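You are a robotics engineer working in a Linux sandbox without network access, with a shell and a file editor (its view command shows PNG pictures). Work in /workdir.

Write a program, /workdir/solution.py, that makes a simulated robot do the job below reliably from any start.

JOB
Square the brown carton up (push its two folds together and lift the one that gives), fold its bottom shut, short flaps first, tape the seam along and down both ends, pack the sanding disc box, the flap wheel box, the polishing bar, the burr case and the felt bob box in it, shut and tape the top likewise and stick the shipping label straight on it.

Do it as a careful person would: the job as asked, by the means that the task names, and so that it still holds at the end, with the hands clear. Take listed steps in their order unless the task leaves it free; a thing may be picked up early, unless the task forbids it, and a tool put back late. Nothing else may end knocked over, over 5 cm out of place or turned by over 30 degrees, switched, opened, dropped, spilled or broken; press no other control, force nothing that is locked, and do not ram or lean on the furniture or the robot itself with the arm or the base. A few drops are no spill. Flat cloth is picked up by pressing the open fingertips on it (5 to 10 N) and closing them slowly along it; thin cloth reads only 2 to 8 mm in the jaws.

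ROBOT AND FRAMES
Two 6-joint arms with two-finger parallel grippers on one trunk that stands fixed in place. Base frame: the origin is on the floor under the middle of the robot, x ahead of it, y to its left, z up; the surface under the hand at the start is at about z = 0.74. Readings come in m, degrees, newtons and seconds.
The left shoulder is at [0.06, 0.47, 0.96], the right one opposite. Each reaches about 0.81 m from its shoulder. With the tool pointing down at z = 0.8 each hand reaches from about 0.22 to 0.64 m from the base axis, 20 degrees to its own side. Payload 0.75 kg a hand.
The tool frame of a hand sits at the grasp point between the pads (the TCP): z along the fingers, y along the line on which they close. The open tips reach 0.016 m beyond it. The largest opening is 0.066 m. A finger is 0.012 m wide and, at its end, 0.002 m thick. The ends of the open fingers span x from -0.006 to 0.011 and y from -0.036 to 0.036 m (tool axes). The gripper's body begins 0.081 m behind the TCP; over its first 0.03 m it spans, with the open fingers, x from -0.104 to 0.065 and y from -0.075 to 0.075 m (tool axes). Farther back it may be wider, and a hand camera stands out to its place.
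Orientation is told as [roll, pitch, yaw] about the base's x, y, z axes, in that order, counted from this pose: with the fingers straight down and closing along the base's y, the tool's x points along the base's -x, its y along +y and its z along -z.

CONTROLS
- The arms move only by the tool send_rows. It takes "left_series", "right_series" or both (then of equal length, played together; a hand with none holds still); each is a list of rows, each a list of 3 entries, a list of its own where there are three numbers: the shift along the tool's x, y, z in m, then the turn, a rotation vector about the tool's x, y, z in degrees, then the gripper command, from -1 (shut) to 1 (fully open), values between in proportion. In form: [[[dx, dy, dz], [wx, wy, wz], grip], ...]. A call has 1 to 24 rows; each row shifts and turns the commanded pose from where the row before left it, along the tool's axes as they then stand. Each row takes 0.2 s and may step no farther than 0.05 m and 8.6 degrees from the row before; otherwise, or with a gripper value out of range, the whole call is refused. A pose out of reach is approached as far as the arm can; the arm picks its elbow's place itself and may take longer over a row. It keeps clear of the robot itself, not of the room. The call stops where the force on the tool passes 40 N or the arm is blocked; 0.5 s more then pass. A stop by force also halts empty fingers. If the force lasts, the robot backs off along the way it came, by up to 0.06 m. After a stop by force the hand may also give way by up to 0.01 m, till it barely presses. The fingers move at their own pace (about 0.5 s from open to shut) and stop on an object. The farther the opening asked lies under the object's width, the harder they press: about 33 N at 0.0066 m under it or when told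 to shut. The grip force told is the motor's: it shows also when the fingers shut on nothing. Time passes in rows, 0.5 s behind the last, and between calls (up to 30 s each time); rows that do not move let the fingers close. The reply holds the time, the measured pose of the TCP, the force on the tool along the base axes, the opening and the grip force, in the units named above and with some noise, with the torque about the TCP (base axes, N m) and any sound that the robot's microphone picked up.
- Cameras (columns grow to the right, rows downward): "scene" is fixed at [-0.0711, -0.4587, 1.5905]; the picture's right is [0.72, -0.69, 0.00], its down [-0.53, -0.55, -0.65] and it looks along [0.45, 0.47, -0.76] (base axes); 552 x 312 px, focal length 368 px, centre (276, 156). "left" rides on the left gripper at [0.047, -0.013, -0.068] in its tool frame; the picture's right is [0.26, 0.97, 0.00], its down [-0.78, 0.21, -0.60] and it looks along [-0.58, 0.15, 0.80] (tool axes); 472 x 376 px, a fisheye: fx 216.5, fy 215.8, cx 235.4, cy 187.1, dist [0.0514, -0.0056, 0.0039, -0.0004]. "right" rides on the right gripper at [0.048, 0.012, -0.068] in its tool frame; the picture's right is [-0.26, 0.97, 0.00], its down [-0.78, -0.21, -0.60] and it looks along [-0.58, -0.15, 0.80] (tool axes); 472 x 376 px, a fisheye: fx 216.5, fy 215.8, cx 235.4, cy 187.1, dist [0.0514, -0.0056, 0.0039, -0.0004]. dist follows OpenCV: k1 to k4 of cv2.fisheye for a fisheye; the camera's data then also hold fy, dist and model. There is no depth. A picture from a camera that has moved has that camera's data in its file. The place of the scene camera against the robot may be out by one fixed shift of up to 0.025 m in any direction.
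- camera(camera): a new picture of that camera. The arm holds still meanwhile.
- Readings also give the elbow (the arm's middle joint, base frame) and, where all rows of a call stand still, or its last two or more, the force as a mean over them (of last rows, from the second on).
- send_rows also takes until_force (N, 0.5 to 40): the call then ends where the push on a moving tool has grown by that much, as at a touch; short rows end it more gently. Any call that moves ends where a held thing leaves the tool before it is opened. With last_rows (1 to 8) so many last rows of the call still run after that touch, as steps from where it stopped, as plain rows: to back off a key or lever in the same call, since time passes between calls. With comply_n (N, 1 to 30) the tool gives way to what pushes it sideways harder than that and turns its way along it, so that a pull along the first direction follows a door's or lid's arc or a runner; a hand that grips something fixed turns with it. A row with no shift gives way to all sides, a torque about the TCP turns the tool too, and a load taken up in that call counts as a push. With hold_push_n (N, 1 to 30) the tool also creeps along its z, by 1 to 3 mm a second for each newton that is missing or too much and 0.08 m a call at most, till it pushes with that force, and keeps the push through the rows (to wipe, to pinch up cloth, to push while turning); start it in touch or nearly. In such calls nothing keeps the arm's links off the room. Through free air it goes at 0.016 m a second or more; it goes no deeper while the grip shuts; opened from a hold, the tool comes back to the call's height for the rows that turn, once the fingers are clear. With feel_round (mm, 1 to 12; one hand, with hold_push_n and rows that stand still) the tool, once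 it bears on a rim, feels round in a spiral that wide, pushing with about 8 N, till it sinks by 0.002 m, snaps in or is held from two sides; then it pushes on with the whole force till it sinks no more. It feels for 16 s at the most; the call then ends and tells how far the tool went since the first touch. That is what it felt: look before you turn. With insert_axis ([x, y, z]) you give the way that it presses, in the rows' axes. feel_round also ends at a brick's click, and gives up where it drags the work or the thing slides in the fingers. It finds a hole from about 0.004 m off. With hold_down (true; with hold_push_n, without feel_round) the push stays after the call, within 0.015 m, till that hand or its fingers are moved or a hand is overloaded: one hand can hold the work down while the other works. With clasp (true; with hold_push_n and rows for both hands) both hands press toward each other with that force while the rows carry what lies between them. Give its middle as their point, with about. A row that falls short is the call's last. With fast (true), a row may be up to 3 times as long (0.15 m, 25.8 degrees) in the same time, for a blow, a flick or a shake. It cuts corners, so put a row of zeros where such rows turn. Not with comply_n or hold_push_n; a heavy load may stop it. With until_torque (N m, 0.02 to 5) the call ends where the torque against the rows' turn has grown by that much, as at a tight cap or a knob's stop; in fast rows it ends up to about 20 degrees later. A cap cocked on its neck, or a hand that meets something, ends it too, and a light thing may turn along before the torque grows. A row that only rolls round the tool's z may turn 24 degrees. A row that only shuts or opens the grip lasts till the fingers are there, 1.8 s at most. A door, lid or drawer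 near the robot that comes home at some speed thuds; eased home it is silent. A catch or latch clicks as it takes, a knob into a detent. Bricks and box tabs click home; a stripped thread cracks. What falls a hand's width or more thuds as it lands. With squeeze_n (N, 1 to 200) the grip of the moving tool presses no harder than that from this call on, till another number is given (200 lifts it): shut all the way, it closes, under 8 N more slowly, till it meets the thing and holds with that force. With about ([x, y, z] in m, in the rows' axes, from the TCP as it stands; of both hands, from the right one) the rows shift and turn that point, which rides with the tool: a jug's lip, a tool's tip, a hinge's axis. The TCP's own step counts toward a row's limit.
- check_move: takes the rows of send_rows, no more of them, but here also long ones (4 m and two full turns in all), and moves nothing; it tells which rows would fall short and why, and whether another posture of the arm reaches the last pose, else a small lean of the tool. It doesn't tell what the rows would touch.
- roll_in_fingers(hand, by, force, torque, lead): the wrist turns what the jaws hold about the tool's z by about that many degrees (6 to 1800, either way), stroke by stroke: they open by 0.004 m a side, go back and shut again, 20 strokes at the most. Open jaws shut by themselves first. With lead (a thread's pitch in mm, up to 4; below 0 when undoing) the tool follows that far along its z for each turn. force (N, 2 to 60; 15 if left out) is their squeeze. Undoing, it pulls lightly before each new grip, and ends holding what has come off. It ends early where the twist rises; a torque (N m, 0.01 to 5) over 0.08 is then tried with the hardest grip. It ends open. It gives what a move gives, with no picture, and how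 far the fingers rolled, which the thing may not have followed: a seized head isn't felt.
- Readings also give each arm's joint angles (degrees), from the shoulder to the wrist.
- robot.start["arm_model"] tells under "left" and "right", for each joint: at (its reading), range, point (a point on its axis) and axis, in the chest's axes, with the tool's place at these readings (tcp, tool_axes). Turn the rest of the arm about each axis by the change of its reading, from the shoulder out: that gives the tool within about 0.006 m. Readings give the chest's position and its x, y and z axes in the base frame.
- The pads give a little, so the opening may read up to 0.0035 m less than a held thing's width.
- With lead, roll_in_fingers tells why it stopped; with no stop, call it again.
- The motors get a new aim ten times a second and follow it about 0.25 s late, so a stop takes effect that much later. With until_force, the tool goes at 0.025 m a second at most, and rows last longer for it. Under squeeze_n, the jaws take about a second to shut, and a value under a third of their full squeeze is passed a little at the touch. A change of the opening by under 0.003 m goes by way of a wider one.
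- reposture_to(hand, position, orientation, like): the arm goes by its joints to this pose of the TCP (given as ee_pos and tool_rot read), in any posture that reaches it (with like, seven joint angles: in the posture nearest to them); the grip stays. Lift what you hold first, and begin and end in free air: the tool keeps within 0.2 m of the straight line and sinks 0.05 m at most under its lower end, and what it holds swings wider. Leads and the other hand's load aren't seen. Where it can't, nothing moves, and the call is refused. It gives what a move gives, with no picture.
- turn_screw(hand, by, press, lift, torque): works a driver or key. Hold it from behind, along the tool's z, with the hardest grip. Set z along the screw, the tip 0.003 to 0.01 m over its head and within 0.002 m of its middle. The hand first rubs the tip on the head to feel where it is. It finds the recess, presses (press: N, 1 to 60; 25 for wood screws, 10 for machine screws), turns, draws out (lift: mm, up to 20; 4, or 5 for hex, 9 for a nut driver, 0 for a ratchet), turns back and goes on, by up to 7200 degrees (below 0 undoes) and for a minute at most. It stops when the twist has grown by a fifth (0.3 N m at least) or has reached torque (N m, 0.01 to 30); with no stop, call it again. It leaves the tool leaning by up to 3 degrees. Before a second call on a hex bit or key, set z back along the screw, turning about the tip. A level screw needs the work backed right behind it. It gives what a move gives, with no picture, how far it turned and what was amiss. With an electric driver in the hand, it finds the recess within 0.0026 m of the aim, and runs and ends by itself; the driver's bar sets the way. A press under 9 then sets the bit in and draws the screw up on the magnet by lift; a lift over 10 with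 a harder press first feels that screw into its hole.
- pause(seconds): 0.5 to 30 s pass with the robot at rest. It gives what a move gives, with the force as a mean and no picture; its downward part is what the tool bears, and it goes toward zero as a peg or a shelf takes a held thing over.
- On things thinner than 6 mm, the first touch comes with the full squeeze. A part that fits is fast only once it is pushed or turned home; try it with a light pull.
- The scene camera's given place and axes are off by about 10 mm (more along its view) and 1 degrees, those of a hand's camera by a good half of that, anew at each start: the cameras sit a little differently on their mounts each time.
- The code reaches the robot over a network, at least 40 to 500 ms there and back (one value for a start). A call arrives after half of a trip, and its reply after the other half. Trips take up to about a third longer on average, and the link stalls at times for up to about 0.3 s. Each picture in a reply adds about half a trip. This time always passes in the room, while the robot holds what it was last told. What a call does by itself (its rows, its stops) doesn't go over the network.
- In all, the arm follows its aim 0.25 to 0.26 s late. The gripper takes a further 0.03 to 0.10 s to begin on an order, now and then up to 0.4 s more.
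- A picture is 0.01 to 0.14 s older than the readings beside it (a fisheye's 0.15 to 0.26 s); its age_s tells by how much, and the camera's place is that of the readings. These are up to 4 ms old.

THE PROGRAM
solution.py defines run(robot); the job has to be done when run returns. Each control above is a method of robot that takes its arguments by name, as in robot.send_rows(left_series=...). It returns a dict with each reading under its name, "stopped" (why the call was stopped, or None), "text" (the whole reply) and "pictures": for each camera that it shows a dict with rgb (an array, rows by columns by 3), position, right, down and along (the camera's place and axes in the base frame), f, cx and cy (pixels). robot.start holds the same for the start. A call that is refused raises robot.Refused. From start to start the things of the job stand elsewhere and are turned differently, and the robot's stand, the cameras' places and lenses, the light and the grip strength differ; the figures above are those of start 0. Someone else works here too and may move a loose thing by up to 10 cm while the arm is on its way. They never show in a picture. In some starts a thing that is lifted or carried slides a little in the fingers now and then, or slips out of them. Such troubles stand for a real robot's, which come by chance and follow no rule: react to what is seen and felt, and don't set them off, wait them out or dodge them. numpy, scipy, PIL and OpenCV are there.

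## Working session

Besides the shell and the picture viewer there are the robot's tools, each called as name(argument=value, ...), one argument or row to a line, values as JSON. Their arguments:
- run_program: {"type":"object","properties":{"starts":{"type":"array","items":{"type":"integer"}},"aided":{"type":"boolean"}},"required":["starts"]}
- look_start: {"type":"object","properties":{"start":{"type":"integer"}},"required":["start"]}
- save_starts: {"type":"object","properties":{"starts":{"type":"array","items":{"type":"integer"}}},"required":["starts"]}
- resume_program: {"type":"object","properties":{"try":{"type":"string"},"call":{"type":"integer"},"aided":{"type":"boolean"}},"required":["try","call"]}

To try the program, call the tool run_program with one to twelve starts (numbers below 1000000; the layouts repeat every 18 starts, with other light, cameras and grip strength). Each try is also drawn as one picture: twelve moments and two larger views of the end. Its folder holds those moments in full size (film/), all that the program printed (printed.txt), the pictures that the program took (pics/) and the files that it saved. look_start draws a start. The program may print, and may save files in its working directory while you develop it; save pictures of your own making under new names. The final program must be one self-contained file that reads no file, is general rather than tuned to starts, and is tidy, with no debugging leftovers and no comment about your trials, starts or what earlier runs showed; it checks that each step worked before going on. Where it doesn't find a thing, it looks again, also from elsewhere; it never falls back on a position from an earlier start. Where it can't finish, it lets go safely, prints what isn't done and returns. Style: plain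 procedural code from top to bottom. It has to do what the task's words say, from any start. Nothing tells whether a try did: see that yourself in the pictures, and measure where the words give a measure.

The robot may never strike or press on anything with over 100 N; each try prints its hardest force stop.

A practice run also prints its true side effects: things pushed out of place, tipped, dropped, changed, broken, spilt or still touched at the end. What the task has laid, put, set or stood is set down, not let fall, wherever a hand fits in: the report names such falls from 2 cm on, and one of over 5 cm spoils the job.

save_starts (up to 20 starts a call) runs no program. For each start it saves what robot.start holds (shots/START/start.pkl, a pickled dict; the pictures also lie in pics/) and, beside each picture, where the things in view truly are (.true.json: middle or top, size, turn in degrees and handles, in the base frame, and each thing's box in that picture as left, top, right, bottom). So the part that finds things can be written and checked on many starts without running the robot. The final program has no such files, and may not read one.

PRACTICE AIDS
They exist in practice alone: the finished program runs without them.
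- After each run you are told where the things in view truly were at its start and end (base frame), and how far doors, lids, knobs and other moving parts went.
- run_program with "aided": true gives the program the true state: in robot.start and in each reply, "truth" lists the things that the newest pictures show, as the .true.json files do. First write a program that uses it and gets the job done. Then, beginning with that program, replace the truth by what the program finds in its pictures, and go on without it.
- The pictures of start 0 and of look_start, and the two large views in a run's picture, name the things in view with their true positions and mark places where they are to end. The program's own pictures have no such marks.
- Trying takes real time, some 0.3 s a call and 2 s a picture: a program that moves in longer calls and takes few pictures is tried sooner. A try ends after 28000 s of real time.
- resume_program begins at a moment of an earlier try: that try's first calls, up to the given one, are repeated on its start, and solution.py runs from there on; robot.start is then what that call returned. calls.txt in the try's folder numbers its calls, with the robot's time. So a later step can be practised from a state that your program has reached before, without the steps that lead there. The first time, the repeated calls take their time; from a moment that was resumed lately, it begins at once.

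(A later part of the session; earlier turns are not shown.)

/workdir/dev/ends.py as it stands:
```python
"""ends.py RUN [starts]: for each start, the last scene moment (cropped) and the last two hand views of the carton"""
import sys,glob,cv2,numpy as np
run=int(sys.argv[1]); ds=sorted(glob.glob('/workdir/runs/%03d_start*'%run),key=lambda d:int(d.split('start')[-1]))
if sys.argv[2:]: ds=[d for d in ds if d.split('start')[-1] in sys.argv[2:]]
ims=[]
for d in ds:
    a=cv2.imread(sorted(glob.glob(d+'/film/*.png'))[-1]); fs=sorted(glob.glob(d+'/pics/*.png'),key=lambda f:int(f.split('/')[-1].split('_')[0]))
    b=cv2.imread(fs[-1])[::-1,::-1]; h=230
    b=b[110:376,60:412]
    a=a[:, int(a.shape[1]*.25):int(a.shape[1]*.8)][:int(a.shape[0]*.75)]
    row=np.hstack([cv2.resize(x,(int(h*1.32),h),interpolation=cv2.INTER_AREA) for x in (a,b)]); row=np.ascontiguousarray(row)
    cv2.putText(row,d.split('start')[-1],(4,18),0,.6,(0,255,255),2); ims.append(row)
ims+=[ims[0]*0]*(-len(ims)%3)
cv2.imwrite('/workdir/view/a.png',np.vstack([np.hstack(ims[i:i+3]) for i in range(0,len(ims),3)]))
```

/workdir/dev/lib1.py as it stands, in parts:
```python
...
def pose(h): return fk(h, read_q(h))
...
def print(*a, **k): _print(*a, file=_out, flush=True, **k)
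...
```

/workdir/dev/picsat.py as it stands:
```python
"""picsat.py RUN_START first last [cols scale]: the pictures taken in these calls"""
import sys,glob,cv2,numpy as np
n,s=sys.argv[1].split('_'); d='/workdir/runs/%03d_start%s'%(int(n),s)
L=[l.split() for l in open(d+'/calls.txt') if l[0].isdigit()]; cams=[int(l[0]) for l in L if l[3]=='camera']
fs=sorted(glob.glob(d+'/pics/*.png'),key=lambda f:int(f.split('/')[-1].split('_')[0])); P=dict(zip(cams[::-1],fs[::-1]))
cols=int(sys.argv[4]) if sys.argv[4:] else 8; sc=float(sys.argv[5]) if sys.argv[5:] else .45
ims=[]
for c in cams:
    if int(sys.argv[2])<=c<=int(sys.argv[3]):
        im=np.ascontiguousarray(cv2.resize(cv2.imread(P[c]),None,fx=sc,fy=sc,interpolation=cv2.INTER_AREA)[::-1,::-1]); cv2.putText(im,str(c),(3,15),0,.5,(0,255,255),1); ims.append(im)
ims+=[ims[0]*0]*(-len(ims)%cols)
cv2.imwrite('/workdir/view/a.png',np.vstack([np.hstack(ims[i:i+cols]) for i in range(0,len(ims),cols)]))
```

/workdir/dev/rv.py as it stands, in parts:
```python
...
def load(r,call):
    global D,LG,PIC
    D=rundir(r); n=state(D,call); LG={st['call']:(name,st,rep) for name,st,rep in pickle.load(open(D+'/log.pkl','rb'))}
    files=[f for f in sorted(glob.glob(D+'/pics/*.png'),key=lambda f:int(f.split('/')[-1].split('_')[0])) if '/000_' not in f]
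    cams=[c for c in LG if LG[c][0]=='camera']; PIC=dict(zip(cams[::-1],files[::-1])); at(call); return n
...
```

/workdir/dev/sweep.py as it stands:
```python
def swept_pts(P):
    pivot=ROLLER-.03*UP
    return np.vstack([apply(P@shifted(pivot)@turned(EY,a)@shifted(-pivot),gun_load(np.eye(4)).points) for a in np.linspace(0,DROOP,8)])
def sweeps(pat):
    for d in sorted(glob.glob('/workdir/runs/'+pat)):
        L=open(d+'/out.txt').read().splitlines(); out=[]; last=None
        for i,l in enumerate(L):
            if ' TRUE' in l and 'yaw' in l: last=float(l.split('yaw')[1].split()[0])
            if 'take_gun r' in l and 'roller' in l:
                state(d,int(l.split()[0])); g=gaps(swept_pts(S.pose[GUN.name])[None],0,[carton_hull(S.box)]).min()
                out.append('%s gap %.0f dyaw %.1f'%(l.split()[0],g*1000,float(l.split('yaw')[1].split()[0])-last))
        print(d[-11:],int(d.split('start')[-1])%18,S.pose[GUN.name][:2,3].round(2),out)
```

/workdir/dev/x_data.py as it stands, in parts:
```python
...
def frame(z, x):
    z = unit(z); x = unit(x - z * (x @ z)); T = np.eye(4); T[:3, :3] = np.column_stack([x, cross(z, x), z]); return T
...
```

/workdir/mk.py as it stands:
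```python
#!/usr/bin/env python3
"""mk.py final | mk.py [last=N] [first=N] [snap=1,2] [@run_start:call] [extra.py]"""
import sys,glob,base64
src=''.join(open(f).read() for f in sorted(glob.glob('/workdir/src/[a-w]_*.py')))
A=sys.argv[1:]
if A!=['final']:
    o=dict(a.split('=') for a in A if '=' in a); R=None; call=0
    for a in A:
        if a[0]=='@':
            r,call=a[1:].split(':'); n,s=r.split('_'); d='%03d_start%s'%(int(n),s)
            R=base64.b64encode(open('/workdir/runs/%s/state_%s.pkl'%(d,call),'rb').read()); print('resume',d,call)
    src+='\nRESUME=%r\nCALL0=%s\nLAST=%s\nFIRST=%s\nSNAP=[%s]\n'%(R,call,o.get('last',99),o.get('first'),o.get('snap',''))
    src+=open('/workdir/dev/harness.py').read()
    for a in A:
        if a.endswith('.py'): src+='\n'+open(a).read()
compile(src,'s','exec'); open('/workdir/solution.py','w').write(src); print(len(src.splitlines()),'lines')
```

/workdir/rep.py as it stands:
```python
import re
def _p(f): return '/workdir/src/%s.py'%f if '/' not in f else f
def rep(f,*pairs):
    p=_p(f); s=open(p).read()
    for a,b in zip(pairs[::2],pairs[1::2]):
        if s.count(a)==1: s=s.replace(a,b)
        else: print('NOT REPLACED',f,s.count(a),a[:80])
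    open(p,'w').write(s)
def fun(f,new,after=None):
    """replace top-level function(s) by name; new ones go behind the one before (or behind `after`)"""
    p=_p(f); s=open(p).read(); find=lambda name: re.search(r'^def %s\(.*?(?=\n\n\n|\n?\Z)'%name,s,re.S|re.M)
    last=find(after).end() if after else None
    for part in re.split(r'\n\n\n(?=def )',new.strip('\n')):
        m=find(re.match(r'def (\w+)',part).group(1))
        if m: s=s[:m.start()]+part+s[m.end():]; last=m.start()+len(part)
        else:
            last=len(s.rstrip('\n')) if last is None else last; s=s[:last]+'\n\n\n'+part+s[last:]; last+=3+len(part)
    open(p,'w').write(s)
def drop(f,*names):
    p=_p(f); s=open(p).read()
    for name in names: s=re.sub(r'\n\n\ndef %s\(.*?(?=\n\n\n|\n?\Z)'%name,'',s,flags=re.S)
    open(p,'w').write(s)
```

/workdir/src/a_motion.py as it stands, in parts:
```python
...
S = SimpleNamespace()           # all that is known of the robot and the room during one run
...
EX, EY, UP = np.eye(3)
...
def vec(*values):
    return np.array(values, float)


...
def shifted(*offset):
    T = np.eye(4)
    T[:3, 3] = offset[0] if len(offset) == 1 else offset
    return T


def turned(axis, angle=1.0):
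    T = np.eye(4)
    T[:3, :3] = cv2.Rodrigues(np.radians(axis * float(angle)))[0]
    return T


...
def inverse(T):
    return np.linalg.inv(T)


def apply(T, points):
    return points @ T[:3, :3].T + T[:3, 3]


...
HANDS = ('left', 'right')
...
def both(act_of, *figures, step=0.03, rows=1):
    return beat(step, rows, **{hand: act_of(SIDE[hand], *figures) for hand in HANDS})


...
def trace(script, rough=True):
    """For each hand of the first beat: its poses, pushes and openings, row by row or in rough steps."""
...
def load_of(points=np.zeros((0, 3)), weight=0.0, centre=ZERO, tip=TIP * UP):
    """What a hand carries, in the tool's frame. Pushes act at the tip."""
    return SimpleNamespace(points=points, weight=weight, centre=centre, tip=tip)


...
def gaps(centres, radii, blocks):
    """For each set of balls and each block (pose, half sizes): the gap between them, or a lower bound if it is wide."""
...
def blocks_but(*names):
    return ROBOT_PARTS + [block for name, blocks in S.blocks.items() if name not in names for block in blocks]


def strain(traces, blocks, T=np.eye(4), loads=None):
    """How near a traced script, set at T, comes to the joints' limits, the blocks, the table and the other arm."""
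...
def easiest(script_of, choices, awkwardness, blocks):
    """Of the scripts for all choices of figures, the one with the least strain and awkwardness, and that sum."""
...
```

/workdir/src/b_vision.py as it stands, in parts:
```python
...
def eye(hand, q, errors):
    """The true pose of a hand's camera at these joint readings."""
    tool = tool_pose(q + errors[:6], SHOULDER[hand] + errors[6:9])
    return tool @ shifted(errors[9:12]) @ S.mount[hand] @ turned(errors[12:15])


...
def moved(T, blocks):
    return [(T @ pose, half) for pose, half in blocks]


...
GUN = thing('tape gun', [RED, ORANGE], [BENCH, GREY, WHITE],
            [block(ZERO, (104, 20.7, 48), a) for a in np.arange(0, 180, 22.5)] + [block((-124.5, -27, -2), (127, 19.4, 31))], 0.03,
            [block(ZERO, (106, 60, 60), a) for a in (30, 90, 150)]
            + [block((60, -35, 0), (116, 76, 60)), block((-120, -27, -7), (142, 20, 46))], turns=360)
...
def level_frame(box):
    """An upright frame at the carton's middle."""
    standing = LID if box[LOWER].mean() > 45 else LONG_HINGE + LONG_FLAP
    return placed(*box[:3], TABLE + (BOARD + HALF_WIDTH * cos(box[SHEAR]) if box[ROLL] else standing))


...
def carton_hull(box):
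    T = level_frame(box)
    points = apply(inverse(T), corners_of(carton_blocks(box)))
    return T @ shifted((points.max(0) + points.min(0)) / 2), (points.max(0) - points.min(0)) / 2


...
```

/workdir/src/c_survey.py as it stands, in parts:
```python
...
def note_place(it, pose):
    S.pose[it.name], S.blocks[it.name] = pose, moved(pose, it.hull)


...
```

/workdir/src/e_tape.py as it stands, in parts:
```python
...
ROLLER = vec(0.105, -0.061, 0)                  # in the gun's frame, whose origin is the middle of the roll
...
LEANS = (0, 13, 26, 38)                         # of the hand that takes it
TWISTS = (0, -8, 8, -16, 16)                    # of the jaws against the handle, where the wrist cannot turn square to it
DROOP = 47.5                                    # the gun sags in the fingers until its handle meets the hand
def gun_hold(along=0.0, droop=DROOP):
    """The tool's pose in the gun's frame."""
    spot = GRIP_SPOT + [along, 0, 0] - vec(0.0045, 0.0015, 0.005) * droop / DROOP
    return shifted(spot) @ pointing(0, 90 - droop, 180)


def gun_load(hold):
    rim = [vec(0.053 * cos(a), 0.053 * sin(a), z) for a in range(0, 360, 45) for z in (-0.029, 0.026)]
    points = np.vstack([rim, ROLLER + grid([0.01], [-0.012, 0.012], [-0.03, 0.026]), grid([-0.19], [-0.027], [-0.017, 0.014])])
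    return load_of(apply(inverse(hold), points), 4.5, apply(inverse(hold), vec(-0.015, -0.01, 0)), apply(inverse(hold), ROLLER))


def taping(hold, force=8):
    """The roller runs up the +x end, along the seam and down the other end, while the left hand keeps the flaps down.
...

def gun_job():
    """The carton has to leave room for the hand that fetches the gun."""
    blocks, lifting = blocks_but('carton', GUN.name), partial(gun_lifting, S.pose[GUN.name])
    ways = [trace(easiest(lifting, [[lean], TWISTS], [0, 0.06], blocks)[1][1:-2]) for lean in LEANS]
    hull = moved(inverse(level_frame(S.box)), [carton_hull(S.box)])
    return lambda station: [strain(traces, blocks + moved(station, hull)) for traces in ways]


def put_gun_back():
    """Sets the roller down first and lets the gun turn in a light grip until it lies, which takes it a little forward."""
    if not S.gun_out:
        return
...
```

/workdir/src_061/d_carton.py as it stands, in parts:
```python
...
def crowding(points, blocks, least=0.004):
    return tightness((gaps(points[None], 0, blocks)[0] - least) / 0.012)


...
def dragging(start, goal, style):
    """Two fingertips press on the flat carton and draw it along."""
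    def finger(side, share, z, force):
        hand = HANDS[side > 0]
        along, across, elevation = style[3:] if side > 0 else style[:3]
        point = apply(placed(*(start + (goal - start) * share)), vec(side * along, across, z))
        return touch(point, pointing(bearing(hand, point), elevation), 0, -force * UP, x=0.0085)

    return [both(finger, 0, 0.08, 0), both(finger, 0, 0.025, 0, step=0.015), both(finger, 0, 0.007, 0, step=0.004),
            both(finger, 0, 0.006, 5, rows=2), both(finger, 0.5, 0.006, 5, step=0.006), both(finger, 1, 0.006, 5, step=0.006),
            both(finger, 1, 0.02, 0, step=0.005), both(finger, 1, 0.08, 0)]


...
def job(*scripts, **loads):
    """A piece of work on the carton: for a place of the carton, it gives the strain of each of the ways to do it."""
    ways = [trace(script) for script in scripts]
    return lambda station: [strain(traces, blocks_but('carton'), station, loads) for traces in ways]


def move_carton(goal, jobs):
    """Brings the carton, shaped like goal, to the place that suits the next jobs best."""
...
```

```bash
cd /workdir && python - <<'E'
from rep import *
rep('d_carton','vec(side * along, across, z))','vec(side * along, across, z + 0.001 * side))',
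'''both(finger, 0, 0.007, 0, step=0.004),
            both(finger, 0, 0.006, 5, rows=2), both(finger, 0.5, 0.006, 5, step=0.006), both(finger, 1, 0.006, 5, step=0.006),''',
'''both(finger, 0, 0.011, 0, step=0.004),
            both(finger, 0, 0.009, 6, rows=2), both(finger, 0.5, 0.009, 6, step=0.006), both(finger, 1, 0.009, 6, step=0.006),''')
fun('e_tape','''
def gun_job():
    """The carton has to leave room for the hand that fetches the gun, and for the gun as it rises on its roller."""
    place, blocks = S.pose[GUN.name], blocks_but('carton', GUN.name)
    ways = [trace(easiest(partial(gun_lifting, place), [[lean], TWISTS], [0, 0.06], blocks)[1][1:-2]) for lean in LEANS]
    hull, pivot = moved(inverse(level_frame(S.box)), [carton_hull(S.box)]), ROLLER - 0.03 * UP
    swept = np.vstack([apply(place @ shifted(pivot) @ turned(EY, angle), gun_load(np.eye(4)).points - pivot)
                       for angle in np.linspace(0, DROOP, 8)])
    return lambda station: [strain(traces, blocks + moved(station, hull)) + crowding(swept, moved(station, hull), 0)
                            for traces in ways]
''')
E
cat dev/moves.py | head -30; cat > dev/t1.py <<'E'
def trial(r,call):
    global work
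    load(r,call); S.packed={'x':0}; S.load={h:load_of() for h in HANDS}; note_place(GUN,S.pose[GUN.name])
    jobs=[gun_job(),job(sum(taping(gun_hold()), []), right=gun_load(gun_hold()))]
    print(r,call,'now',S.box[:3].round(3),[round(min(j(level_frame(S.box))),2) for j in jobs],end=' ')
    def work(script,goal): print('->',goal[:3].round(3),[round(min(j(level_frame(goal))),2) for j in jobs],'clasp',round(strain(trace(script),blocks_but('carton')),2),'gap',gaps(swept_pts(S.pose[GUN.name])[None],0,[carton_hull(goal)]).min().round(3))
    move_carton(S.box,jobs)
E
for a in "'61_67',431" "'61_70',426" "'61_69',444" "'57_5',460" "'57_13',388" "'61_64',414"; do python dev/rv.py dev/sweep.py dev/t1.py "trial($a)" & done; wait
```

```text
# moves.py pattern : when did loose things move without being held
import sys,glob,pickle,numpy as np
for d in sorted(glob.glob('/workdir/runs/'+sys.argv[1])):
    try: L=pickle.load(open(d+'/log.pkl','rb'))
    except Exception: continue
    P={}; who={}
    for name,st,r in L:
        who[st['call']]=[w for w in st['who'] if w not in('wrapped','call','play','perform','work','carry_out','run','insist','work_until','<lambda>')]
        for t in r.get('truth',[]):
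            n=t['name']
            if n.startswith('brown') or 'centre' not in t or 'label' in n and 'feeder' not in n: continue
            if n in P:
                c0,p=P[n]; dd=np.subtract(t['centre'],p)
                span=sum((who.get(c,[]) for c in range(c0+1,st['call']+1)),[])
                if np.linalg.norm(dd)>.004 and not ('gun' in n and 'lay_tape' in span) and not ('gun' not in n and ('pack_item' in span and 'reach_for' not in span or any('pack' in who[c] for c in who) and 'pack' not in span)):
                    print(d.split('/')[-1],n,c0,st['call'],(dd*1000).round(),who[st['call']][-3:])
            P[n]=st['call'],t['centre']
57_5 460 now [  0.354  -0.026 -28.83 ] [np.float64(11.82), np.float64(1.72)] 61_69 444 now [  0.39   -0.015 -29.605] [np.float64(0.96), np.float64(2.7)] 61_70 426 now [  0.426  -0.051 -36.572] [np.float64(12.5), np.float64(1.91)] 61_67 431 now [  0.419  -0.045 -35.484] [np.float64(19.69), np.float64(1.66)] 61_64 414 now [  0.419  -0.064 -37.336] [np.float64(0.39), np.float64(1.57)] 57_13 388 now [  0.42   -0.015 -31.369] [np.float64(0.57), np.float64(1.68)] -> [  0.413  -0.06  -35.67 ] [np.float64(0.28), np.float64(1.13)] clasp 0.68 gap 0.017
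-> [  0.422  -0.037 -33.718] [np.float64(0.16), np.float64(1.35)] clasp 0.93 gap 0.012
-> [  0.408  -0.022 -30.125] [np.float64(0.27), np.float64(1.14)] clasp 0.97 gap 0.01
-> [  0.361  -0.003 -25.249] [np.float64(0.11), np.float64(1.6)] clasp 1.45 gap 0.019
-> [  0.409  -0.015 -29.391] [np.float64(0.24), np.float64(1.21)] clasp 1.02 gap 0.01
-> [  0.344  -0.014 -28.608] [np.float64(0.21), np.float64(2.15)] clasp 2.44 gap 0.017
```

```bash
cd /workdir
./mk.py
```

```text
2135 lines
```

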